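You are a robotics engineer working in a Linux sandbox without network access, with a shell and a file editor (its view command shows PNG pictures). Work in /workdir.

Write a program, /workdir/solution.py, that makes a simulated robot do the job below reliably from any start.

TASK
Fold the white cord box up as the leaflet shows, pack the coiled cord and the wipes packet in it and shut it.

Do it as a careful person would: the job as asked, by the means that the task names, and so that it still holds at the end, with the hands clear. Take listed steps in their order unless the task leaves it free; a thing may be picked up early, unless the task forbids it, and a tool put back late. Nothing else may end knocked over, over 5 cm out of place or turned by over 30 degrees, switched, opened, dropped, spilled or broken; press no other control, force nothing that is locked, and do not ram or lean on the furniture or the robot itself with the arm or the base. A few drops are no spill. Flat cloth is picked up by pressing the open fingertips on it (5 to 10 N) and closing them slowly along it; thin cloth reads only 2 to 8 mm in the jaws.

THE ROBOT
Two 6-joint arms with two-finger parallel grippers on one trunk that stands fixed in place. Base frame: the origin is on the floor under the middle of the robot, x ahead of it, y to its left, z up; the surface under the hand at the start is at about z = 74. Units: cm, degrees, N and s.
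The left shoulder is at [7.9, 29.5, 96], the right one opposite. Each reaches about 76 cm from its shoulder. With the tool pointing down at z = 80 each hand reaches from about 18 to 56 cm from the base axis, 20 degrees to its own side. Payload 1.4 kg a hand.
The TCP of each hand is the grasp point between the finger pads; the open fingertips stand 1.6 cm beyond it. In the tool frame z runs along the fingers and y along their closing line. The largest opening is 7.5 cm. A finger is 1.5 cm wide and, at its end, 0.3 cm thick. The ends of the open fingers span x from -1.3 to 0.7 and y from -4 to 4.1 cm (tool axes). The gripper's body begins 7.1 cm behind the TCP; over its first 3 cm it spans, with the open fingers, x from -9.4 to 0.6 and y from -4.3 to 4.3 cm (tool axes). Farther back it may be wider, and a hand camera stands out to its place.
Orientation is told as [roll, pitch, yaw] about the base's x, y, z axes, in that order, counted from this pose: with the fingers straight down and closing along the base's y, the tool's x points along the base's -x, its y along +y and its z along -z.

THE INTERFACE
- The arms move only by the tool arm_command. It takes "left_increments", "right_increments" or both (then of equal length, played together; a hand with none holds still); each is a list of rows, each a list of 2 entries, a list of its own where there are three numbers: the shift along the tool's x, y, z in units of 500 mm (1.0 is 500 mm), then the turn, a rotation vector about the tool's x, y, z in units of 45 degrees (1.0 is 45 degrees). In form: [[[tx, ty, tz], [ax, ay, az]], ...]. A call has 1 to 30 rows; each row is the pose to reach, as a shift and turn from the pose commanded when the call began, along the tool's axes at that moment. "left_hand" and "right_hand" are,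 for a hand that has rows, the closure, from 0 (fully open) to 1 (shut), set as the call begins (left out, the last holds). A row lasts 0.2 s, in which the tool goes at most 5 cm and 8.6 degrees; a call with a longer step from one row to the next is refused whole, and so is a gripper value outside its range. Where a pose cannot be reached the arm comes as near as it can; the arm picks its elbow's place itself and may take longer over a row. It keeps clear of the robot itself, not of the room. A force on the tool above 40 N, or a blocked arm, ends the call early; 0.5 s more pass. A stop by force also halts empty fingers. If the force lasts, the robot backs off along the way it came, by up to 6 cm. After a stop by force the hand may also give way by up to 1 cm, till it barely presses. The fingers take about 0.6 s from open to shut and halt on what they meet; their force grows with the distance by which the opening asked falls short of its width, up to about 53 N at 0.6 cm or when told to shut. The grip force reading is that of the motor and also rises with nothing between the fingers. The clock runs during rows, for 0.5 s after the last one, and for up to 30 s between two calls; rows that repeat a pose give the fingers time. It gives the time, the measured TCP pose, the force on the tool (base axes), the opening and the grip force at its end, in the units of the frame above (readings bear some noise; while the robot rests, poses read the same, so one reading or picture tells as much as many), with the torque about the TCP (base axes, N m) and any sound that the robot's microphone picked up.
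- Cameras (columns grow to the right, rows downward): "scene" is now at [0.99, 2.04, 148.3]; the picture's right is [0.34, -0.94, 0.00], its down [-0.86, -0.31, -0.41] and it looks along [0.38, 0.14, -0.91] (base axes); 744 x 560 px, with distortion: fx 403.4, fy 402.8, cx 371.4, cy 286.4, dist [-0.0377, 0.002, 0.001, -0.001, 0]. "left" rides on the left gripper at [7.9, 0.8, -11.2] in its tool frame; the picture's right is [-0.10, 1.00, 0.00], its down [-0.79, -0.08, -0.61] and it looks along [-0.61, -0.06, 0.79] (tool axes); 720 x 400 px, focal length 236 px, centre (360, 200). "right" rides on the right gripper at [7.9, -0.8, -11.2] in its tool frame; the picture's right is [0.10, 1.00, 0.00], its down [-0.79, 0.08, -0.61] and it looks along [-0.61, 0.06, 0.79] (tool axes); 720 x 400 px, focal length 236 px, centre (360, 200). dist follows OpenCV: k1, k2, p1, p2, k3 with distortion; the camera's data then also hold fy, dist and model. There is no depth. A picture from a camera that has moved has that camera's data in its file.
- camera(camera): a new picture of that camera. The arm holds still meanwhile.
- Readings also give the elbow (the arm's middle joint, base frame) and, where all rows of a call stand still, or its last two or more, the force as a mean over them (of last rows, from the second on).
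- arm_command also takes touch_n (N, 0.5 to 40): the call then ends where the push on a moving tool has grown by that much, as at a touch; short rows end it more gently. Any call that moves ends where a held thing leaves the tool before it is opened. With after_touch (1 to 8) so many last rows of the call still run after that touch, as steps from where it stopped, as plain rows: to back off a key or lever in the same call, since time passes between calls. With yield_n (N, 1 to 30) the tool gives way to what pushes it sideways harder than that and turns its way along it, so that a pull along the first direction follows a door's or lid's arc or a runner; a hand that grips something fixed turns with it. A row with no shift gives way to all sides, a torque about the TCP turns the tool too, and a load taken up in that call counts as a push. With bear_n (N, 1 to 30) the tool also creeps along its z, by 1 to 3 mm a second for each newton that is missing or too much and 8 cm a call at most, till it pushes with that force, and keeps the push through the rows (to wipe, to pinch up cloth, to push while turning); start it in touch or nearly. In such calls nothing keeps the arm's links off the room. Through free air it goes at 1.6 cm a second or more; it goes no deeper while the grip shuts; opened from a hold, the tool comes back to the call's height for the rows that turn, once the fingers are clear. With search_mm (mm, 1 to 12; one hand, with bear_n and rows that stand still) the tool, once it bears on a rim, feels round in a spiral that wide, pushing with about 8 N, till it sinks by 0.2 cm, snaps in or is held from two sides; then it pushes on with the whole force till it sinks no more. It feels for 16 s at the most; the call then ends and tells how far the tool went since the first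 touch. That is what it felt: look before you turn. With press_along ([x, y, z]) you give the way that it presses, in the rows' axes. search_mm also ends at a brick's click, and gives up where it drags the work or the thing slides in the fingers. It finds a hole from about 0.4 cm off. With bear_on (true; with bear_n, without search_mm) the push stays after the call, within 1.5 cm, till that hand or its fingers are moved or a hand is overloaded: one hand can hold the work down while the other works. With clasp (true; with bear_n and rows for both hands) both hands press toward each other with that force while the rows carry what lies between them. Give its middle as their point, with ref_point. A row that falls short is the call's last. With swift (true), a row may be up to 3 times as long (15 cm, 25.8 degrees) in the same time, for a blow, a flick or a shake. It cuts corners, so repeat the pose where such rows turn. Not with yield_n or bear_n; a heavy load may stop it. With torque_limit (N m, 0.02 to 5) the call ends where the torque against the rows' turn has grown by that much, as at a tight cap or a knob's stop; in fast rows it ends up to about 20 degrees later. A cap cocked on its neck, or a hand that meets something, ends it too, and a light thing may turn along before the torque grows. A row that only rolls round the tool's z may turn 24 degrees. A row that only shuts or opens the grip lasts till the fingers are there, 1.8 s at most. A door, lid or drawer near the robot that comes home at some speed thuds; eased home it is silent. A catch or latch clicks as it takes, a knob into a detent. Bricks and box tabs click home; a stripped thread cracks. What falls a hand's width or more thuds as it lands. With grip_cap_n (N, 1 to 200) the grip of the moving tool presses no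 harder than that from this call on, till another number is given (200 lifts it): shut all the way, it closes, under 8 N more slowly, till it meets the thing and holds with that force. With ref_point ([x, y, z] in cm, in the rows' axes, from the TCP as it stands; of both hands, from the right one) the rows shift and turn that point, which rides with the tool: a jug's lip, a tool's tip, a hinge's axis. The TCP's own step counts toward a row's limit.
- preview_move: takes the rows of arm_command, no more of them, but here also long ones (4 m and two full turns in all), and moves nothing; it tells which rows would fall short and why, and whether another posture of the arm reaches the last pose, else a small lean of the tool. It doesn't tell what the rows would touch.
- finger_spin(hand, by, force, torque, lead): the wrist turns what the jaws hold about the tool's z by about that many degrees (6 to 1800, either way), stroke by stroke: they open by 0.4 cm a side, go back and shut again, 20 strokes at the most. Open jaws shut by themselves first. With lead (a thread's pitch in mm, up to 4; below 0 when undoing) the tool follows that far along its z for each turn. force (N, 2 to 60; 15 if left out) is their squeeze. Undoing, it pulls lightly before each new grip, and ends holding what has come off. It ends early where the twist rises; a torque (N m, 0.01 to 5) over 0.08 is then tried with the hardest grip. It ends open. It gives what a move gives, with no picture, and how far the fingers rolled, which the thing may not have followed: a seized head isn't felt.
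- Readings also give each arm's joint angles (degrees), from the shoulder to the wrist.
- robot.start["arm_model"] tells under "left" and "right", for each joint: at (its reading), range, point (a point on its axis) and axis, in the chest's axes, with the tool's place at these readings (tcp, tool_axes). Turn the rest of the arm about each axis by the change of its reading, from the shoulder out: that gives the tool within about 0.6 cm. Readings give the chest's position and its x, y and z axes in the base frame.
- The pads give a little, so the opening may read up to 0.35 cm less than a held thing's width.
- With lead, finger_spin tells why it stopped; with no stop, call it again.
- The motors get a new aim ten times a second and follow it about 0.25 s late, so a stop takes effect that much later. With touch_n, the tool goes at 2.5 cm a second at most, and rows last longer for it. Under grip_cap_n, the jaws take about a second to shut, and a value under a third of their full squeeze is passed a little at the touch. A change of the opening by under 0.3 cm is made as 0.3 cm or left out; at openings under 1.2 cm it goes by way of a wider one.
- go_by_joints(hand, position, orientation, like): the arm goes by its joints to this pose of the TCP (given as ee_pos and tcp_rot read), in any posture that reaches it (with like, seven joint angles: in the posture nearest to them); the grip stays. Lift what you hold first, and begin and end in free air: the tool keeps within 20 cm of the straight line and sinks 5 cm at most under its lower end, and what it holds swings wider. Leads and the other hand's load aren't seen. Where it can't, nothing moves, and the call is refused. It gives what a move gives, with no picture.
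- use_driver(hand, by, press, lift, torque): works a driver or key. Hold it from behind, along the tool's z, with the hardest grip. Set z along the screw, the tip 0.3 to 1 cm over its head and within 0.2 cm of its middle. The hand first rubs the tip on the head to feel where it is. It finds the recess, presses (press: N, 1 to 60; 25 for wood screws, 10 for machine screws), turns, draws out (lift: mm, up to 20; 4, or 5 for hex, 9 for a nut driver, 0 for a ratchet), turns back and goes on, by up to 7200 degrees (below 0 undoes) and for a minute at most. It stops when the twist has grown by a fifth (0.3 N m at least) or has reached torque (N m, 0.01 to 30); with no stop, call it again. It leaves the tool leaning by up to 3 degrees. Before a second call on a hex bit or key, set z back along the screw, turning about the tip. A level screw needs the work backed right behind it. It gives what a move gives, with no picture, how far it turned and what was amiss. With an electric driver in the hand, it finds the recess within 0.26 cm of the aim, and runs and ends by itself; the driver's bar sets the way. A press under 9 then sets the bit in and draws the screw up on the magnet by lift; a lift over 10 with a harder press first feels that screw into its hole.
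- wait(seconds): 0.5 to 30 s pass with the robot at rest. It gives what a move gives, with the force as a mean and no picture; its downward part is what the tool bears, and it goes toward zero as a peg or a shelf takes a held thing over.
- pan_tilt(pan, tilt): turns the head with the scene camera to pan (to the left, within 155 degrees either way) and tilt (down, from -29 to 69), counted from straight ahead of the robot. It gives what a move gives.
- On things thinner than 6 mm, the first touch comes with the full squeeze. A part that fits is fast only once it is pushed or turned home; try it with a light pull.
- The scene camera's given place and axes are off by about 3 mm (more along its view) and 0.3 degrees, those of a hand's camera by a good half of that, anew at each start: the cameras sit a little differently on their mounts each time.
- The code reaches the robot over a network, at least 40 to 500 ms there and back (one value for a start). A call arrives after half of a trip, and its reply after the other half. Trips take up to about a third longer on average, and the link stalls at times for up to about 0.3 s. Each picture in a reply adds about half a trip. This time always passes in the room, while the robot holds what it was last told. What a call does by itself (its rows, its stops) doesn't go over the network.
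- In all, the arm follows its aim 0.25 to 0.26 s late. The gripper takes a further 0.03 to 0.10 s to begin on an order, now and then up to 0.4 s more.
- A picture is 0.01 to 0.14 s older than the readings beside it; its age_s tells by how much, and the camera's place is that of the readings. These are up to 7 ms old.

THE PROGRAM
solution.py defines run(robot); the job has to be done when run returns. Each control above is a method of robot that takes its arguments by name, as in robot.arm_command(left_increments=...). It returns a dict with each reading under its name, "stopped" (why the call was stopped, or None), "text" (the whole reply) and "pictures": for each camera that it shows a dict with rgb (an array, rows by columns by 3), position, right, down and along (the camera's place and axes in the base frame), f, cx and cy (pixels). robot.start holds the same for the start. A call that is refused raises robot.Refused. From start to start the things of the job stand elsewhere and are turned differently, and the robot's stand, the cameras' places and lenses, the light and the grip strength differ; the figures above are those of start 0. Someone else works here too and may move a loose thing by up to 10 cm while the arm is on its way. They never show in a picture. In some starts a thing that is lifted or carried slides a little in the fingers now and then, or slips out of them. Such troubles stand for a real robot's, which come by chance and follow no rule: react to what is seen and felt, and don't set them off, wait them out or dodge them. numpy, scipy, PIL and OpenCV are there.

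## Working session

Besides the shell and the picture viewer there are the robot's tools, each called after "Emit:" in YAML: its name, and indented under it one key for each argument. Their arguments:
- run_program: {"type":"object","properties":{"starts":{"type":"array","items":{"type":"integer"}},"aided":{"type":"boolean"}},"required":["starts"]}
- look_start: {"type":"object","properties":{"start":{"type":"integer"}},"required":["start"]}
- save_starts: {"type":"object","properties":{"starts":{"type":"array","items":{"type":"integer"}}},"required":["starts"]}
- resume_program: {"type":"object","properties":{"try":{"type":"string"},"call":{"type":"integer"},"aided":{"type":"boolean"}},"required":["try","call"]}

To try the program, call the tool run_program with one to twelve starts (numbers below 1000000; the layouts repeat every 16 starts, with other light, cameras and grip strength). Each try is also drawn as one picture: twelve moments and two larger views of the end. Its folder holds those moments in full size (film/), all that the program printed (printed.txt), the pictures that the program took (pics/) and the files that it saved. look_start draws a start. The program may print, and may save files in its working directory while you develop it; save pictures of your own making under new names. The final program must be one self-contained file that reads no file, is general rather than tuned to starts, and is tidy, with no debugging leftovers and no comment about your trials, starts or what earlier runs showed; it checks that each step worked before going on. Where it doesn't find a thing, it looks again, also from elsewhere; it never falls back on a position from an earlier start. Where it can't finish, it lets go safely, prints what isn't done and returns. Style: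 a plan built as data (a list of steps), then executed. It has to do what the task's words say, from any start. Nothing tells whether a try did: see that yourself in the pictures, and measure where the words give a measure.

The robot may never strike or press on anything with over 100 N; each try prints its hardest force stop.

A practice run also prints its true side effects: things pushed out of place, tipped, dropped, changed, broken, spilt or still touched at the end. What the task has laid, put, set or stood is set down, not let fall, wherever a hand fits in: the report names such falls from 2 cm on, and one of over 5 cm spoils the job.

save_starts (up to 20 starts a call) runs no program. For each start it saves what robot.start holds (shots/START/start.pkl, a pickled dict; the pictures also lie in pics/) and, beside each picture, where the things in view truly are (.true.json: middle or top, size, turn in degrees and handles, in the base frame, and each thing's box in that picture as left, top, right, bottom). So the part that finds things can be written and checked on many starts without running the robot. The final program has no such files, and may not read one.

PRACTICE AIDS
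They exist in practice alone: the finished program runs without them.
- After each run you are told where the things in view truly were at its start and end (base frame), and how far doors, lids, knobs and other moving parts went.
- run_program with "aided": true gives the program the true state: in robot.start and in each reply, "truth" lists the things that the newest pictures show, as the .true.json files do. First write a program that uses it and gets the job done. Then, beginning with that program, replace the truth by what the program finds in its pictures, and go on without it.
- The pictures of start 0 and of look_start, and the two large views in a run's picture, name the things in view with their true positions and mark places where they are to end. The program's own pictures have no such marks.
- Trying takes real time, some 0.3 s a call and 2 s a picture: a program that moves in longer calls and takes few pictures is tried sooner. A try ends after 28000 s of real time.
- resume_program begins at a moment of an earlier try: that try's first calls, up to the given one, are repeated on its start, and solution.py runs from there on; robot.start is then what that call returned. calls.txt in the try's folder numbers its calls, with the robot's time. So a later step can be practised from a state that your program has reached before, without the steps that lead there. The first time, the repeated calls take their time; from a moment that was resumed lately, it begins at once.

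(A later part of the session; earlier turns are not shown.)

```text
truly, parts that move: white cord box left front ear turns from 90 (shut) to 0 (open) degrees: -0 at the start, -4.2 to 163.7 on the way, 90.8 at the end; white cord box left side turns from 90 (shut) to 0 (open) degrees: -0 at the start, -0.2 to 136.5 on the way, 80.5 at the end; white cord box right back ear turns from 90 (shut) to 0 (open) degrees: 0 at the start, -5.4 to 161.9 on the way, 73.6 at the end; white cord box front wall turns from 90 (shut) to 0 (open) degrees: -0 at the start, -0 to 94.1 on the way, 13.4 at the end; white cord box right side turns from 90 (shut) to 0 (open) degrees: -0 at the start, -0 to 137.1 on the way, 81.8 at the end; white cord box wall top turns from 90 (shut) to 0 (open) degrees: -0 at the start, -0 to 114.7 on the way, 48.7 at the end; white cord box inner wall turns from 90 (shut) to 0 (open) degrees: 0 at the start, 0 to 62 on the way, 25.5 at the end; white cord box right lid wing turns from 90 (shut) to 0 (open) degrees: 0 at the start, 0 to 1.5 on the way, 0.9 at the end
Could not roll the front wall over the ears till its tabs click: a move was cut short: left hand out of reach, approached as far as the arm can: row 7 (row 7: the arm would meet the other arm; short by 0.4 cm and 1.0 degrees).
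  at call 358 Lb88 F54 T58 I33 | 33.6 0.4 74.2 y89.5 t0
Could not roll the front wall over the ears till its tabs click: a move was cut short: right hand out of reach, approached as far as the arm can: row 1 (row 1: the arm would meet the other arm; short by 0.7 cm and 1.0 degrees).
Could not let go: a move was cut short: left hand out of reach, approached as far as the arm can: row 2 (row 2: the arm would meet the other arm; short by 1.0 cm and 2.0 degrees).
  at call 391 F18 T61 I32 | 33.7 0.5 74.2 y89.1 t0
Could not roll the front wall over the ears till its tabs click: the tabs have not clicked.
  at call 484 Lb88 F13 T48 I26 | 33.4 0.8 74.2 y88.2 t0
Could not roll the front wall over the ears till its tabs click: the tabs have not clicked.
  at call 579 Lf91 Rf71 F13 T49 I26 | 33.4 -2.4 74.2 y89.1 t0
calls 579 Lf91 Rf71 F13 T49 I26 | 33.4 -2.4 74.2 y89.1 t0 W(53.1 -27.6 74.8 y0 t0) None

start 43: the program ran to its end; ended at 1169 s after 652 calls; force stops 0; side effects: none; picture: runs/078_start43/film.png
truly, at the start (base frame, cm): white cord box middle [29.5, -6.8, 74.1], turned -79.0 degrees; coiled cord middle [46.8, 16.6, 74.8], turned 171.0 degrees; white cord box inside top [29.6, -6.8, 74.3], turned -79.0 degrees; wipes packet middle [26.5, -30.4, 74.8], turned 140.0 degrees; white cord box right side middle [31.6, -17.3, 74.1], turned to -0.0 degrees (shut 90.0, open 0.0); white cord box right front ear middle [22.9, -19.1, 74.1], turned to -0.0 degrees (shut 90.0, open 0.0); white cord box right back ear middle [40.0, -15.6, 74.1], turned to 0.0 degrees (shut 90.0, open 0.0); white cord box front wall middle [21.0, -8.5, 74.1], turned to -0.0 degrees (shut 90.0, open 0.0); white cord box back wall middle [37.9, -5.1, 74.1], turned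 to -0.0 degrees (shut 90.0, open 0.0); white cord box right lid wing middle [48.1, -12.9, 74.1], turned to 0.0 degrees (shut 90.0, open 0.0); white cord box wall top middle [18.4, -9.0, 74.1], turned to -0.0 degrees (shut 90.0, open 0.0); white cord box inner wall middle [15.8, -9.6, 74.1], turned to -0.0 degrees (shut 90.0, open 0.0); orange patch cord middle [29.3, -46.0, 74.2]; orange plug middle [42.9, -43.6, 74.5], turned -90.0 degrees; white cord box lid middle [45.9, -3.5, 74.1], turned to -0.0 degrees (shut 90.0, open 0.0); white cord box left side middle [27.3, 3.8, 74.1], turned to 0.0 degrees (shut 90.0, open 0.0)
truly, at the end (base frame, cm): coiled cord middle [37.1, 3.5, 75.1], turned -16.0 degrees; white cord box inside top [34.2, 3.4, 74.3], turned 0.0 degrees; orange patch cord middle [29.3, -46.0, 74.2]; orange plug middle [42.9, -43.6, 74.5], turned -90.0 degrees; orange plug middle [42.9, -48.4, 74.5], turned -90.0 degrees; blue patch cord middle [28.9, -55.4, 74.2]; blue plug middle [42.5, -53.0, 74.5], turned -90.0 degrees; white cord box back wall middle [34.3, 9.6, 76.5], turned to 87.4 degrees (shut 90.0, open 0.0); blue plug middle [42.5, -57.8, 74.5], turned -90.0 degrees; white cord box lid middle [34.2, 4.0, 78.6], turned to 94.6 degrees (shut 90.0, open 0.0); white cord box left lid wing middle [26.2, 3.8, 76.9], turned to 88.2 degrees (shut 90.0, open 0.0); teal plug middle [42.9, -62.4, 74.5], turned -90.0 degrees; light source middle [56.8, -56.0, 78.6], turned -90.0 degrees; white cord box wall top middle [34.1, -2.7, 78.9], turned to 81.7 degrees (shut 90.0, open 0.0); white cord box left side middle [25.8, 3.3, 76.5], turned to 89.6 degrees (shut 90.0, open 0.0); white cord box front wall middle [34.1, -3.0, 76.5], turned to 89.4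 degrees (shut 90.0, open 0.0)
truly, parts that move: white cord box right side turns from 90 (shut) to 0 (open) degrees: -0 at the start, -0 to 139.8 on the way, 89.6 at the end; white cord box right front ear turns from 90 (shut) to 0 (open) degrees: -0 at the start, -11.1 to 153.1 on the way, 89.6 at the end; white cord box right back ear turns from 90 (shut) to 0 (open) degrees: 0 at the start, -11.1 to 158.7 on the way, 89.3 at the end; white cord box front wall turns from 90 (shut) to 0 (open) degrees: -0 at the start, -0 to 92.4 on the way, 89.4 at the end; white cord box back wall turns from 90 (shut) to 0 (open) degrees: -0 at the start, -9.1 to 90.5 on the way, 87.4 at the end; white cord box right lid wing turns from 90 (shut) to 0 (open) degrees: 0 at the start, -0.1 to 147.5 on the way, 87.7 at the end; white cord box wall top turns from 90 (shut) to 0 (open) degrees: -0 at the start, -0 to 97.7 on the way, 81.7 at the end; white cord box inner wall turns from 90 (shut) to 0 (open) degrees: -0 at the start, -0 to 109.6 on the way, 97.3 at the end
Could not gauge the left hand in steep poses: the hand does not hold the wipes.
  at call 85  | 29.5 -6.8 74.1 y11.2 t0
The box is folded, packed and shut.
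calls 652 Ls90 T82 B87 D95 Lw88 C(37.1 3.5 75.1 y-16 t0) W(29.3 2.8 75.1 y-91 t0) [(389, 'click, click')]
```

```bash
cd /workdir; cat src/x_dev.py; cat /tmp/pv.py; cat /tmp/wing2.py; grep -n "====\|^##" runs/078_start39/log.txt | tail -12
```

```text
# ======== DEV
import pickle, time, sys, traceback
np.set_printoptions(precision=2, suppress=True, linewidth=200)
SHORT={'left side':'Ls','right side':'Rs','left front ear':'Lf','right front ear':'Rf','left back ear':'Lb','right back ear':'Rb','front wall':'F','wall top':'T','inner wall':'I','back wall':'B','lid':'D','left lid wing':'Lw','right lid wing':'Rw','lid flap':'P'}
DEV={'job':None,'truth':None,'step':-1,'t0':time.time()}
LOG=open('log.txt','w',buffering=1)
def log(*a): print(*a,file=LOG)
_print=print
def print(*a,**k):
    _print(*a,**k)
    if 'file' not in k: _print('##',*a,file=LOG)
def truth_box(truth):
    T={t['name'][15:]:t for t in truth if t['name'].startswith('white cord box')}
    a=[];b=[]
    for n,p in (('left side',(0,8.42)),('right side',(0,-8.42)),('front wall',(-6.27,0)),('back wall',(6.23,0))):
        if n in T: a.append(p);b.append(T[n]['pivot'][:2])
    a.append((0,0));b.append(T['']['centre'][:2])
    a=np.array(a);b=np.array(b);A=a-a.mean(0);B=b-b.mean(0)
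    yaw=np.degrees(np.arctan2((A[:,0]*B[:,1]-A[:,1]*B[:,0]).sum(),(A*B).sum()))
    c=b.mean(0)-turn((0,0,1),yaw)[:2,:2]@a.mean(0)
    return c[0],c[1],yaw
def told(things=False):
    tr=DEV['truth'];s=''
    if tr:
        T={t['name'][15:]:t for t in tr if t['name'].startswith('white cord box')}
        s+=' '.join('%s%.0f'%(SHORT[n],T[n]['now']) for n in SHORT if n in T and abs(T[n]['now'])>1.5)
        if '' in T: s+=' | %.1f %.1f %.1f y%.1f t%s'%(*T['']['centre'],truth_box(tr)[2],T['']['tilt'])
        if things:
            for t in tr:
                if t['name'] in('coiled cord','wipes packet'): s+=' %s(%.1f %.1f %.1f y%.0f t%s)'%(t['name'][0].upper(),*t['centre'],t['yaw'],t['tilt'])
    return s
def where():
    f=sys._getframe(2);out=[]
    while f:
        if isinstance(f.f_locals.get('self'),Hands) and f.f_code.co_name[0]!='<' and f.f_code.co_name not in('go','follow'): out.append('%s:%d'%(f.f_code.co_name,f.f_lineno))
        f=f.f_back
    return '>'.join(x if i==len(out[:3])-1 or i==0 else x.split(':')[0] for i,x in enumerate(out[:3][::-1]))
class Counted:
    def __init__(s,robot,n=0): s.r=robot;s.n=n;s.start=robot.start;s.Refused=robot.Refused
    def __getattr__(s,k):
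        f=getattr(s.r,k)
        def g(**kw):
            r=f(**kw);s.n+=1
            if r.get('truth'): DEV['truth']=r['truth']
            DEV['sides']=[h for h in HANDS if h+'_increments' in kw];DEV['kind']=k
            for l in re.findall('heard.*',r['text']): log('   SOUND',s.n,l[:100]);DEV.setdefault('sounds',[]).append((s.n,l[7:40]))
            if r.get('stopped'): log('   STOP',s.n,r['stopped'][:150])
            return r
        return g
_take=Rig.take
def take(self,reply):
    r=_take(self,reply);job=DEV['job']
    if job is not None and job.box is not None and DEV['kind']=='arm_command':
        s='';w=where()
        for h in DEV['sides']:
            a=self.arms[h];F=job.frame@mirror(h);t=np.linalg.inv(F)@a.true_pose()@[0,0,TIP,1];e=F[:3,:3].T@self.tip_error(h);p=F[:3,:3].T@a.push
            s+=' %s(%.1f %.1f %.1f) e(%.1f %.1f %.1f) p(%.0f %.0f %.0f) w%.2f'%(h[0],*t[:3],*e,*p,a.width)
        log(self.robot.n,w,s,'|',told('pack' in w or 'pick' in w or 'put_down' in w))
    return r
Rig.take=take
_locate=Hands.locate
def locate(self):
    _locate(self)
    log(self.rig.robot.n,'LOC %.1f %.1f y%.1f'%(*self.box[:2,3],heading(self.box)),' '.join('%s%.0f'%(SHORT[n],self.angles[n]) for n in SHORT if n in self.angles),'||',told(True))
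Hands.locate=locate
_sight=Rig.sight
def sight(self,side,box,angles):
    a=self.arms[side];g=a.seen_pose(a.q,a.play,a.error);ok=_sight(self,side,box,angles)
    if ok:
        d=inverse(g)@a.sightings[-1][2];e=inverse(a.seen_pose(a.q,a.play,a.error))@a.sightings[-1][2]
        log(self.robot.n,'SIGHT',side,to_rotvec(d[:3,:3]).round(1),d[:3,3].round(2),'after',to_rotvec(e[:3,:3]).round(1),e[:3,3].round(2))
    else: log(self.robot.n,'SIGHT',side,'failed')
    return ok
Rig.sight=sight
_spot=Job.spot_thing
def spot_thing(self,name,view,lift=0.0):
    f=_spot(self,name,view,lift)
    if view is not self.view or f is None or lift: log(self.rig.robot.n,'THING',name,None if f is None else '%.1f %.1f y%.0f'%(*f[:2,3],heading(f)),'||',told(True).split('|')[-1])
    return f
Job.spot_thing=spot_thing
def save(job,index):
    r=job.rig
    st=dict(n=r.robot.n,index=index,arms={s:a.__dict__ for s,a in r.arms.items()},rig={k:v for k,v in r.__dict__.items() if k not in('arms','robot')},
            job={k:v for k,v in job.__dict__.items() if k not in('rig','view','table')},table=job.table and job.table.__dict__)
    pickle.dump(st,open('ck_%02d.pkl'%index,'wb'))
_attempt=attempt
def attempt(job,*step):
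    i=[p[0] for p in PLAN].index(step[0]) if step[0] in [p[0] for p in PLAN] else 99
    log('==== step',i,step[0],'call',job.rig.robot.n,'t %.0f'%(time.time()-DEV['t0']))
    if i>=STOP: raise SystemExit
    ok=_attempt(job,*step)
    log('==== end',i,ok,told(True))
    if ok: save(job,i+1)
    else:
        DEV['fails']=DEV.get('fails',0)+1;print('  at call',job.rig.robot.n,told());save(job,100+i)
        if DEV['fails']>=MAXFAIL: raise SystemExit
    return ok
def run(robot):
    if STATE:
        import base64,zlib
        st=pickle.loads(zlib.decompress(base64.b64decode(STATE)))
        job=Job.__new__(Job);job.__dict__.update(st['job']);job.view=None
        job.table=Table.__new__(Table);job.table.__dict__.update(st['table'])
        rig=job.rig=Rig.__new__(Rig);rig.__dict__.update(st['rig']);rig.robot=Counted(robot,st['n']);rig.arms={}
        for s,d in st['arms'].items():
            rig.arms[s]=Arm.__new__(Arm);rig.arms[s].__dict__.update(d)
        first=st['index']%100;job.places=working_places(job.table)
    else: job=Job(Counted(robot));first=0
    DEV['job']=job
    try:
        if 'exp' in globals(): exp(job,first)
        else: execute(job,PLAN[first:])
    except SystemExit: pass
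    except Exception: print(traceback.format_exc()[-900:])
    print('calls',job.rig.robot.n,told(True),DEV.get('sounds'))
import json,glob,pickle,sys
from PIL import Image
exec(open('/workdir/final.py').read())
np.set_printoptions(precision=2,suppress=True)
def load(f,lift=0):
    d=json.load(open(f[:-4]+'.json'));d['rgb']=np.array(Image.open(f).convert('RGB'));v=View(d);v.pose=up(lift)@v.pose;return v
def state(run,i): return pickle.load(open('/workdir/runs/%s/ck_%02d.pkl'%(run,i),'rb'))
def pic_at(run,n):
    cams=[int(l.split()[0]) for l in open('/workdir/runs/%s/calls.txt'%run) if l.split()[-1].startswith('camera') or ' camera' in l]
    fs=[f for f in sorted(glob.glob('/workdir/runs/%s/pics/*.png'%run),key=lambda f:int(f.split('/')[-1].split('_')[0])) if not f.split('/')[-1].startswith('000')]
    assert len(cams)==len(fs),(len(cams),len(fs))
    return [f for c,f in zip(cams,fs) if c<=n][-1]
def mkjob(st):
    job=Job.__new__(Job);job.__dict__.update(st['job']);job.view=None
    job.table=Table.__new__(Table);job.table.__dict__.update(st['table'])
    rig=job.rig=Rig.__new__(Rig);rig.__dict__.update(st['rig']);rig.arms={}
    for s,d in st['arms'].items():
        rig.arms[s]=Arm.__new__(Arm);rig.arms[s].__dict__.update(d)
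    return job
exec(open('/tmp/pv.py').read())
jobs=[mkjob(state('073_start%d'%s,13)) for s in (17,21,25)]
def ev(self,box,name,outward,rest=45,B=65,berth=3):
    side='left';self.rig.berth=berth;now=0
    def at(angle, back_wall=B, hand_angle=0):
        hand_angle = max(angle, hand_angle)
        axes, panel = (box @ panel_poses({"back wall": back_wall, name: a})[name] for a in (hand_angle, angle))
        radial, upward = outward * axes[:3, 1], axes[:3, 0]
        rotation = np.c_[-radial, np.cross(upward, radial), -upward] @ turn((0, 1, 0), np.interp(hand_angle, (100, 160), (0, 12)))
        return finger_pose(apply(panel, (18.6, outward * 10.4, CARD / 2)), rotation)
    a=self.rig.arms[side];a.aim=a.joints_for(ASIDE['left'],a.q)[0]
    try:
        first = self.first_reachable(side, now + np.arange(0, 70, 3), lambda a: (at(now, rest, a) @ back(7), at(now, rest, a), at(a, rest)))
        q0=a.joints_for(at(0,rest,first),a.aim)[0]
        a.aim=a.joints_for(at(120),a.joints_for(at(60),a.aim)[0])[0]
        last = self.first_reachable(side, range(168, 120, -3), lambda a: [at(a)])
        q1=a.joints_for(at(last),a.aim)[0]
    except Failure: return '-'
    return '%d/%d'%(first,last)+(' %s %s'%(q0.round().astype(int),q1.round().astype(int)) if self is jobs[0] else '')
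print(jobs[0].rig.arms['left'].limits.round())
for x,y,h in ((38,-7,98),(38,-6,90),(38,-6,82),(38,-6,74),(41,-6,90),(41,-6,98),(41,-6,82),(44,-6,90),(44,-6,98),(41,-10,90),(41,-2,90),(41,-2,82),(41,2,82),(41,2,74),(44,-2,82)):
    box=flat_pose(x,y,h,TABLE_Z)
    print(x,y,h,'R',*[ev(j,box,'right lid wing',-1) for j in jobs],'  L',*[ev(j,box,'left lid wing',1) for j in jobs])
493:## Could not fold the lid's right wing: a move was cut short: left hand out of reach, approached as far as the arm can: row 1 (row 1: the arm can't take that pose from this posture; short by 0.0 cm and 4.0 degrees).
500:==== end 13 False Ls89 Lf90 Rf90 F90 T81 I98 P-6 | 43.4 -7.8 74.1 y97.7 t0 C(47.6 39.9 74.8 y-107 t0) W(55.6 -18.2 74.8 y-180 t0)
501:##   at call 499 Ls89 Lf90 Rf90 F90 T81 I98 P-6 | 43.4 -7.8 74.1 y97.7 t0
502:==== step 13 fold the lid's right wing call 499 t 1285
522:## Could not fold the lid's right wing: a move was cut short: left hand out of reach, approached as far as the arm can: row 1 (row 1: the arm can't take that pose from this posture; short by 0.0 cm and 3.0 degrees).
529:==== end 13 False Ls89 Lf90 Rf90 F90 T81 I98 D-2 P-8 | 43.4 -7.7 74.1 y98.6 t0 C(47.6 39.9 74.8 y-107 t0) W(55.6 -18.2 74.8 y-180 t0)
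530:##   at call 527 Ls89 Lf90 Rf90 F90 T81 I98 D-2 P-8 | 43.4 -7.7 74.1 y98.6 t0
531:==== step 13 fold the lid's right wing call 527 t 1356
550:## Could not fold the lid's right wing: a move was cut short: left hand out of reach, approached as far as the arm can: row 1 (row 1: the arm can't take that pose from this posture; short by 0.0 cm and 4.0 degrees).
557:==== end 13 False Ls89 Lf90 F90 T81 I98 Rw89 P-8 | 43.2 -7.4 74.1 y98.9 t0 C(47.6 39.9 74.8 y-107 t0) W(55.6 -18.2 74.8 y-180 t0)
558:##   at call 554 Ls89 Lf90 F90 T81 I98 Rw89 P-8 | 43.2 -7.4 74.1 y98.9 t0
559:## calls 554 Ls89 Lf90 F90 T81 I98 Rw89 P-8 | 43.2 -7.4 74.1 y98.9 t0 C(47.6 39.9 74.8 y-107 t0) W(55.6 -18.2 74.8 y-180 t0) [(396, 'click, click')]
```

```bash
cd /workdir; cat src/c_card.py src/d_see.py
```

```text
# ---------------------------------------------------------------- the card
# Box frame: origin on the table under the middle of the floor panel; u toward the lid, v to the left, w up.

CARD = 0.3


def mirrored(half):
    return half + [(u, -v) for u, v in reversed(half)]


def make_panels():
    """name: (parent, hinge point, hinge axis, outline while flat)"""
    panels = {
        "floor": (None, (0, 0), (1, 0), mirrored([(6.23, 8.42), (-6.27, 8.42)])),
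        "front wall": ("floor", (-6.27, 0), (0, 1), mirrored([(-6.27, 8.55), (-11.0, 8.55)])),
        "wall top": ("front wall", (-11.0, 0), (0, 1), mirrored([(-11.0, 8.15), (-11.68, 8.15)])),
        "inner wall": ("wall top", (-11.68, 0), (0, 1), mirrored(
            [(-11.68, 8.15), (-16.13, 7.9), (-16.13, 6.25), (-16.43, 6.1), (-16.43, 3.1), (-16.13, 2.95)])),
        "back wall": ("floor", (6.23, 0), (0, -1), mirrored([(10.92, 8.42), (6.23, 8.42)])),
        "lid": ("back wall", (10.92, 0), (0, -1), mirrored([(22.5, 7.95), (10.92, 7.95)])),
        "lid flap": ("lid", (22.5, 0), (0, -1), mirrored([(26.55, 6.33), (22.5, 7.53)])),
    }
    for side, s in SIGN.items():
        def outline(points):
            return [(u, s * v) for u, v in points][::s]
        panels[side + " side"] = ("floor", (0, s * 8.42), (s, 0), outline(
            [(5.9, 8.42), (5.9, 13.12), (-5.92, 13.12), (-5.92, 8.42)]))
        panels[side + " front ear"] = (side + " side", (-5.92, 0), (0, 1), outline(
            [(-5.92, 8.7), (-5.92, 12.96), (-9.75, 12.96), (-11.85, 11.92), (-11.85, 8.7)]))
        panels[side + " back ear"] = (side + " side", (5.9, 0), (0, -1), outline(
            [(11.54, 8.7), (11.54, 11.93), (9.45, 12.96), (5.9, 12.96), (5.9, 8.7)]))
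        panels[side + " lid wing"] = ("lid", (0, s * 7.95), (s, 0), outline(
            [(22.0, 7.95), (20.52, 11.9), (16.15, 11.9), (14.3, 11.05), (12.55, 9.75), (11.85, 8.7), (11.65, 7.95)]))
    return panels


PANELS = make_panels()


def panel_poses(angles):
    """Where each panel is in the box frame at these fold angles (degrees; left out: flat)."""
    poses = {}
    for name, (parent, point, axis, _) in PANELS.items():
        poses[name] = np.eye(4) if parent is None else \
            poses[parent] @ hinge_pose(np.array([*point, CARD / 2]), (*axis, 0), angles.get(name, 0.0))
    return poses


def panel_rims(spacing=0.45):
    """For each panel, points along its outline, their outward normals, and which of them lie on a cut edge."""
    outlines = {name: np.array(panel[3], np.float32) for name, panel in PANELS.items()}
    rims = {}
    for name, outline in outlines.items():
        rows = []
        for a, b in zip(outline, np.roll(outline, -1, axis=0)):
            length = float(np.linalg.norm(b - a))
            along = (b - a) / length
            normal = np.array([along[1], -along[0]])
            for s in np.arange(0.3, length - 0.25, spacing):
                beyond = tuple(float(x) for x in a + along * s + 0.1 * normal)
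                cut = all(cv2.pointPolygonTest(other, beyond, False) < 0 for other in outlines.values())
                rows.append([*(a + along * s), 0, *normal, 0, cut])
        rows = np.array(rows, float)
        rims[name] = rows[:, :3], rows[:, 3:6], rows[:, 6] > 0
    return rims


RIMS = panel_rims()
HULLS = {name: ConvexHull(panel[3]).equations for name, panel in PANELS.items()}


def panel_corners(box, angles):
    """Each panel's corners in the room."""
    return [apply(box @ place, [(u, v, CARD / 2) for u, v in PANELS[name][3]]) for name, place in panel_poses(angles).items()]


def crossings(poses, eye, points):
    """For each panel, where the rays from the eye through the points meet it (1: at the point; inf: nowhere)."""
    out = {}
    for name, place in poses.items():
        start, ends = apply(inverse(place), eye), apply(inverse(place), points)
        share = (CARD / 2 - start[2]) / (ends[:, 2] - start[2] + 1e-9)
        hits = start[:2] + (ends[:, :2] - start[:2]) * share[:, None]
        inside = (hits @ HULLS[name][:, :2].T + HULLS[name][:, 2] < 0.05).all(axis=1)
        out[name] = np.where(inside & (share > 0), share, np.inf)
    return out


class Outline:
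    """The edges that an eye sees from white card to the mat, or to the dark cut edge of a panel that stands before it."""

    def __init__(self, box, angles, eye, names=PANELS):
        poses, eye = panel_poses(angles), apply(inverse(box), eye)
        self.parts, ridges = {}, []
        for name in names:
            (points, normals, cut), local_eye = RIMS[name], apply(inverse(poses[name]), eye)
            face = CARD * (local_eye[2] > CARD / 2)
            sight = local_eye - points
            sight /= np.linalg.norm(sight, axis=1)[:, None]
            within = apply(poses[name], points - 0.2 * normals + (0, 0, face))
            hidden = np.min([share for other, share in crossings(poses, eye, within).items() if other != name], axis=0) < 1
            beside = points + (0, 0, face) + normals * (0.35 / np.maximum(np.abs(sight[:, 2]), 0.04))[:, None]
            behind = np.min(list(crossings(poses, eye, apply(poses[name], beside)).values()), axis=0)
            ridge = np.isfinite(behind) & (behind > 1.02) & cut & ((sight * normals).sum(axis=1) > 0.6)
            keep = ~hidden & (ridge | np.isinf(behind) & (np.abs(sight[:, 2]) > 0.2))
            points = points + np.outer(np.where(ridge, CARD - face, face), (0, 0, 1))
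            dark = np.where(ridge[:, None], (0, 0, 2 * face / CARD - 1), normals)
            self.parts[name] = np.array([(points + 0.05 * shift)[keep] for shift in (0, np.cross(normals, (0, 0, 1)), dark)])
            ridges.append(ridge[keep])
        self.ridge = np.concatenate(ridges)

    def points(self, box, angles):
        """In the room: the edge points, a second point along the edge for each, and a third on its dark side."""
        poses = panel_poses(angles)
        return np.concatenate([apply(box @ poses[name], part) for name, part in self.parts.items()], axis=1)


# ---------------------------------------------------------------- pictures

CELL = 0.4                                  # cm, of the map of the table
MAP = np.stack(np.meshgrid(np.arange(0, 90, CELL), np.arange(-60, 70, CELL), [TABLE_Z], indexing="ij"), -1)[:, :, 0]
CORD_RADIUS, CORD_WALL = 3.8, 1.6           # of the coil's middle line, and its thickness
WIPES_SIZE = np.array([7.0, 4.2, 1.7])


def on_map(polygons):
    """Which cells of the map these polygons cover."""
    covered = np.zeros(MAP.shape[:2], np.uint8)
    for polygon in polygons:
        cells = (np.asarray(polygon)[:, 1::-1] - MAP[0, 0, 1::-1]) / CELL
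        cv2.fillPoly(covered, [np.round(cells * 16).astype(np.int32)], 1, shift=4)
    return covered > 0


def look_up(cells, points):
    """A map's values at these points."""
    return map_coordinates(cells, np.moveaxis((points[..., :2] - MAP[0, 0, :2]) / CELL, -1, 0), order=1, mode="nearest")


def distance_to(cells):
    return cv2.distanceTransform((~cells).astype(np.uint8), cv2.DIST_L2, 5) * CELL


def blobs(mask):
    """The connected parts of a mask, largest first."""
    _, labels, stats, _ = cv2.connectedComponentsWithStats(mask.astype(np.uint8))
    return (labels == 1 + i for i in np.argsort(-stats[1:, cv2.CC_STAT_AREA]))


class View:
    """A picture, its camera, and what its pixels look like beside the brown of the mat."""

    def __init__(self, picture):
        axes = np.array([picture["right"], picture["down"], picture["along"]], float).T
        self.pose = pose(picture["position"], Rotation.from_matrix(axes).as_matrix())
        self.focal = np.array([picture["f"], picture.get("fy", picture["f"])], float)
        self.centre = np.array([picture["cx"], picture["cy"]], float)
        self.dist = np.array(picture.get("dist", np.zeros(5)), float)
        image = np.asarray(picture["rgb"], np.float32) + 2
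        smooth = cv2.GaussianBlur(image, (0, 0), 0.8)
        self.size = np.array(image.shape[1::-1])
        brown = self.find_brown(smooth)
        self.grey = (image[..., 1:] / brown[1:]).mean(axis=2)
        red, green, blue = (smooth / brown).transpose(2, 0, 1)
        bright, cold, greenish = (red + green + blue) / 3, np.log(blue / red), np.log(green / red)
        self.mat = (cold < 0.18) & (bright > 0.25) & (bright < 1.55)
        self.white = (cold > 0.15) & (cold < 0.6) & (bright > 1.1)
        self.teal = (greenish > 0.55) & (cold - greenish < 0.33) & (green > 0.6)
        self.blue = (cold > 0.8) & (cold - greenish > 0.42) & (blue > 0.6)
        self.bluish = (cold > 0.62) & (cold - greenish > 0.33) & (blue > 0.6)

    def find_brown(self, image):
        """The colour of the warmest tenth of what the picture shows of the table in front of the robot."""
        pixels = np.mgrid[2:self.size[0]:4, 2:self.size[1]:4].reshape(2, -1).T
        x, y, _ = self.shadow(apply(self.pose, 100 * np.c_[(pixels - self.centre) / self.focal, np.ones(len(pixels))])).T
        columns, rows = pixels[(x > 20) & (x < 62) & (np.abs(y - 5) < 42)].T
        if len(rows) < 50:
            raise Failure("the camera does not face the table")
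        colours = image[rows, columns]
        warmth = np.log(colours[:, 0] / colours[:, 2]) * (colours[:, 0] > 60)
        return np.median(colours[np.abs(warmth - np.percentile(warmth, 92)) < 0.08], axis=0)

    def distort(self, x, y):
        k1, k2, p1, p2, k3 = self.dist
        r = np.minimum(x * x + y * y, 4.0)
        gain = 1 + r * (k1 + r * (k2 + r * k3))
        return x * gain + 2 * p1 * x * y + p2 * (r + 2 * x * x), y * gain + p1 * (r + 2 * y * y) + 2 * p2 * x * y

    def project(self, points, camera=None):
        local = apply(inverse(self.pose if camera is None else camera), points)
        depth = np.maximum(local[..., 2], 0.5)
        return np.stack(self.distort(local[..., 0] / depth, local[..., 1] / depth), -1) * self.focal + self.centre

    def shadow(self, points):
        """The points of the table that these points hide."""
        eye = self.pose[:3, 3]
        return eye + (points - eye) * ((TABLE_Z - eye[2]) / np.minimum(points[:, 2] - eye[2], -1))[:, None]

    def sample(self, image, pixels):
        return map_coordinates(image.view(np.uint8) if image.dtype == bool else image,
                               [pixels[..., 1], pixels[..., 0]], output=np.float32, order=1)

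    def from_above(self, image, height=0.0):
        """An image laid out on the map, as if all that it shows were this high over the table."""
        return self.sample(image, self.project(MAP + (0, 0, height)))

    def inside(self, pixels):
        return ((pixels > 1) & (pixels < self.size - 2)).all(axis=-1)

    def find_edges(self, pixels, normals, ridge, reach):
        """Along each normal, the step from white to the mat or, close by, to anything dark: (offset in pixels, found)."""
        offsets = np.arange(-reach - 5, reach + 5.01, 0.5)
        line = pixels[:, None] + normals[:, None] * offsets[None, :, None]
        grey, white, mat = self.sample(self.grey, line), self.sample(self.white, line) > 0.5, self.sample(self.mat, line) > 0.5
        beyond = np.where(ridge[:, None], reach < 7, mat[:, 16:-4] | (reach < 7) & (grey[:, 16:-4] < 0.9))
        drop = (grey[:, 8:-12] - grey[:, 12:-8]) * white[:, 5:-15] * beyond * self.inside(line)[:, 10:-10]
        best = drop.argmax(axis=1)
        rows = np.arange(len(best))
        window = best[:, None] + np.arange(5, 16)
        slope = np.maximum(-np.diff(grey[rows[:, None], window], axis=1), 0) ** 2 + 1e-9
        offset = (slope * (offsets[window[:, :-1]] + 0.25)).sum(axis=1) / slope.sum(axis=1)
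        return offset, drop[rows, best] > np.where(ridge, 0.3, 0.2)


def edge_normals(drawn):
    pixels, along, outside = drawn
    along = along - pixels
    normals = np.c_[along[:, 1], -along[:, 0]] / (np.linalg.norm(along, axis=1)[:, None] + 1e-9)
    return normals * np.sign(((outside - pixels) * normals).sum(axis=1))[:, None]


def fit_edges(view, draw, ridge, spread, reaches):
    """Fit parameters x (prior: 0 +- spread) so that the pixels draw(x) lie on the card's edges; gives x and its covariance."""
    x = np.zeros(len(spread))
    for reach in reaches:
        drawn = draw(x)
        normals = edge_normals(drawn)
        offsets, found = view.find_edges(drawn[0], normals, ridge, reach)
        slopes = 50 * np.array([((draw(x + nudge)[0] - drawn[0]) * normals).sum(axis=1)[found] for nudge in np.diag(spread / 50)]).T
        offsets, step = offsets[found], np.zeros(len(x))
        for noise in max(0.5, reach / 4) * np.array([3, 2, 1.5, 1, 1, 1]):
            weights = 1 / (noise ** 2 + (offsets - slopes @ step) ** 2)
            covariance = np.linalg.inv(slopes.T @ (slopes * weights[:, None]) + np.eye(len(x)))
            step = covariance @ (slopes.T @ (weights * offsets) - x / spread)
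        x = x + step * spread
    return x, covariance * np.outer(spread, spread)


def support(view, drawn, ridge):
    """How many of the drawn edge points the picture bears out, and how many it belies."""
    normals = edge_normals(drawn)
    offset, found = view.find_edges(drawn[0], normals, ridge, 2)
    missing = (view.sample(view.mat, drawn[0] - 3 * normals) > 0.5) & (view.sample(view.mat, drawn[0] - 5 * normals) > 0.5)
    return int((found & (np.abs(offset) < 1.3)).sum()), int((missing & ~found).sum())


def track_box(view, box, angles):
    """Refine the box's pose and the angles of its folds: (score, pose, angles), or None if the picture belies them."""
    names = list(angles)
    spread = np.array([1.0, 1.0, 4.0] + [4.0] * len(names))
    for reaches in ((12, 6, 3), (3, 2)):
        outline = Outline(box, angles, view.pose[:3, 3])

        def state(x):
            return box @ flat_pose(*x[:3]), {name: angles[name] + change for name, change in zip(names, x[3:])}
        x, covariance = fit_edges(view, lambda x: view.project(outline.points(*state(x))), outline.ridge, spread, reaches)
        box, angles = state(x)
    borne, belied = support(view, view.project(outline.points(box, angles)), outline.ridge)
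    sure = (np.sqrt(np.diag(covariance)[:3]) < (0.1, 0.1, 0.6)).all()
    return (borne - 2 * belied, box, angles) if sure and borne > max(35, 6 * belied, 0.4 * len(outline.ridge)) else None


def best_of(tracks):
    return max(filter(None, tracks), key=lambda track: track[0], default=None)


def scan_fold(view, box, angles, name):
    """The angle of one fold that fits the picture best."""
    family = [name]
    for other, panel in PANELS.items():
        if panel[0] in family:
            family.append(other)

    def score(angle):
        tried = {**angles, name: angle}
        outline = Outline(box, tried, view.pose[:3, 3], family)
        if not len(outline.ridge):
            return 0
        borne, belied = support(view, view.project(outline.points(box, tried)), outline.ridge)
        return borne - belied
    tried = np.arange(-12, 103, 2)
    return float(tried[np.argmax(np.convolve([score(angle) for angle in tried], (1, 2, 1), "same"))])


def camera_lift(view, blank):
    """How much higher the camera is than it is said to be, going by the known size of the flat blank."""
    outline = Outline(blank, {}, view.pose[:3, 3])
    return fit_edges(view, lambda x: view.project(outline.points(blank @ flat_pose(*x[:3]), {}), up(x[3]) @ view.pose),
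                     outline.ridge, np.array([1, 1, 3, 0.6]), (3, 2, 2))[0][3]


def search_box(view, angles, near, yaws):
    """Look for the box all over the table. near: a place from which to reckon how it looks."""
    evidence = view.from_above(view.white) - view.from_above(view.mat)
    half = int(32 / CELL)
    evidence = np.pad(evidence, half)
    row, column = np.round((np.asarray(near) - MAP[0, 0, :2]) / CELL).astype(int)
    found = []
    for yaw in yaws:
        shape = on_map(view.shadow(corners) for corners in panel_corners(flat_pose(*MAP[row, column, :2], yaw, TABLE_Z), angles))
        pattern = np.pad(np.where(shape, 1.0, -3.0 * (distance_to(shape) < 1.5)), half)
        scores = cv2.matchTemplate(evidence, pattern[row:row + 2 * half + 1, column:column + 2 * half + 1].astype(np.float32), cv2.TM_CCORR)
        scores[(MAP[..., 0] < 15) | (MAP[..., 0] > 62) | (np.abs(MAP[..., 1]) > 45)] = 0
        found.append((scores.max(), yaw, MAP[np.unravel_index(scores.argmax(), scores.shape)]))
    found.sort(key=lambda entry: -entry[0])
    return best_of(track_box(view, flat_pose(x, y, yaw, z), angles) for _, yaw, (x, y, z) in found[:3])


def find_cord(view, lift=0.0):
    """The coil's pose (first axis across its two plugs), or None. lift: the height of what it lies on."""
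    teal = view.from_above(view.teal, lift + CORD_WALL / 2)
    cells = np.arange(-15, 16) * CELL
    ring = np.abs(np.hypot(*np.meshgrid(cells, cells)) - CORD_RADIUS) < CORD_WALL / 2
    share = cv2.filter2D(teal, -1, np.where(ring, 1.0, -0.5) / ring.sum(), borderType=cv2.BORDER_CONSTANT)
    if share.max() < 0.3:
        return None
    middle = MAP[np.unravel_index(share.argmax(), share.shape)]
    near = (np.linalg.norm(MAP - middle, axis=2) < CORD_RADIUS + CORD_WALL) & (teal > 0.2)
    points, weights = MAP[near][:, :2], np.sqrt(teal[near])
    centre = least_squares(lambda c: (np.linalg.norm(points - c, axis=1) - CORD_RADIUS) * weights, middle[:2]).x
    around = np.exp(2j * np.pi * np.arange(60) / 60)
    inside = np.c_[centre + 2.3 * np.c_[around.real, around.imag], np.full(60, TABLE_Z + lift + 0.6)]
    plugs = np.clip(view.sample(view.grey * ~view.teal, view.project(inside)) - 1.1, 0, 0.6)
    return flat_pose(*centre, np.degrees(np.angle((plugs * around ** 2).sum())) / 2, TABLE_Z + lift)


def find_wipes(view, allowed, lift=0.0):
    """The packet's pose (first axis along it), or None. allowed: the cells of the map where it may lie."""
    blue = (view.from_above(view.blue, lift + 1) > 0.4) & allowed
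    blob = next(blobs(distance_to(blue) < 1), None)
    if blob is None or (blob & blue).sum() * CELL ** 2 < 2.5:
        return None
    middle = MAP[blob & blue].mean(axis=0)
    around = view.project(middle + np.array([(x, y, z) for x in (-8, 8) for y in (-8, 8) for z in (0, 3)]))
    (left, top), (right, bottom) = np.maximum(around.min(axis=0), 0).astype(int), around.max(axis=0).astype(int)
    window = np.s_[top:bottom, left:right]
    evidence = cv2.resize((2.0 * view.blue[window] + 0.6 * view.white[window] - view.mat[window] + 0.15).astype(np.float32),
                          None, fx=2, fy=2)
    corners = np.array([(x, y, z) for x in (-0.5, 0.5) for y in (-0.5, 0.5) for z in (0, 1)]) * WIPES_SIZE

    def score(x):
        pixels = (view.project(apply(flat_pose(*x, TABLE_Z + lift), corners)) - (left, top)) * 2 + 0.5
        mask = np.zeros(evidence.shape, np.uint8)
        cv2.fillConvexPoly(mask, cv2.convexHull(np.round(pixels * 16).astype(np.int32)), 1, shift=4)
        return float(evidence[mask > 0].sum())
    best = max(((middle[0] + dx, middle[1] + dy, yaw) for dx in (-1.5, 0, 1.5) for dy in (-1.5, 0, 1.5)
                for yaw in range(0, 180, 15)), key=score)
    for size in (1, 1, 0.5, 0.5, 0.25, 0.25, 0.12, 0.12, 0.06):
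        best = max((np.add(best, np.multiply(move, (size, size, 12 * size))) for move in product((0, -1, 1), repeat=3)), key=score)
    return flat_pose(*best, TABLE_Z + lift)


def find_mat(view):
    """The cells of the map where bare mat is seen."""
    mat = ((view.from_above(view.mat) > 0.5) & (MAP[..., 0] > 15)).astype(np.uint8)
    mat = cv2.morphologyEx(cv2.morphologyEx(mat, cv2.MORPH_OPEN, np.ones((3, 3))), cv2.MORPH_CLOSE, np.ones((4, 4)))
    parts = [blob for blob in blobs(mat) if blob.sum() * CELL ** 2 > 60]
    if not parts:
        raise Failure("the mat is not to be seen")
    return np.any(parts, axis=0)


class Table:
    """The bounds of the mat, and how far ahead of the robot it is free."""

    def __init__(self, view, blank):
        mat = find_mat(view)
        x, y = MAP[mat][:, :2].T
        self.near, self.right = np.percentile(x, 0.3), np.percentile(y, 0.3)
        clear = mat | (distance_to(on_map(panel_corners(blank, {}))) < 0.5)
        ends = np.where(clear, MAP[..., 0], 0).max(axis=0)
        self.far = np.percentile(ends[(MAP[0, :, 1] > -12) & (MAP[0, :, 1] < 25)], 5)
        self.cells = distance_to(on_map([cv2.convexHull(MAP[clear][:, :2].astype(np.float32))[:, 0]])) < 1
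```

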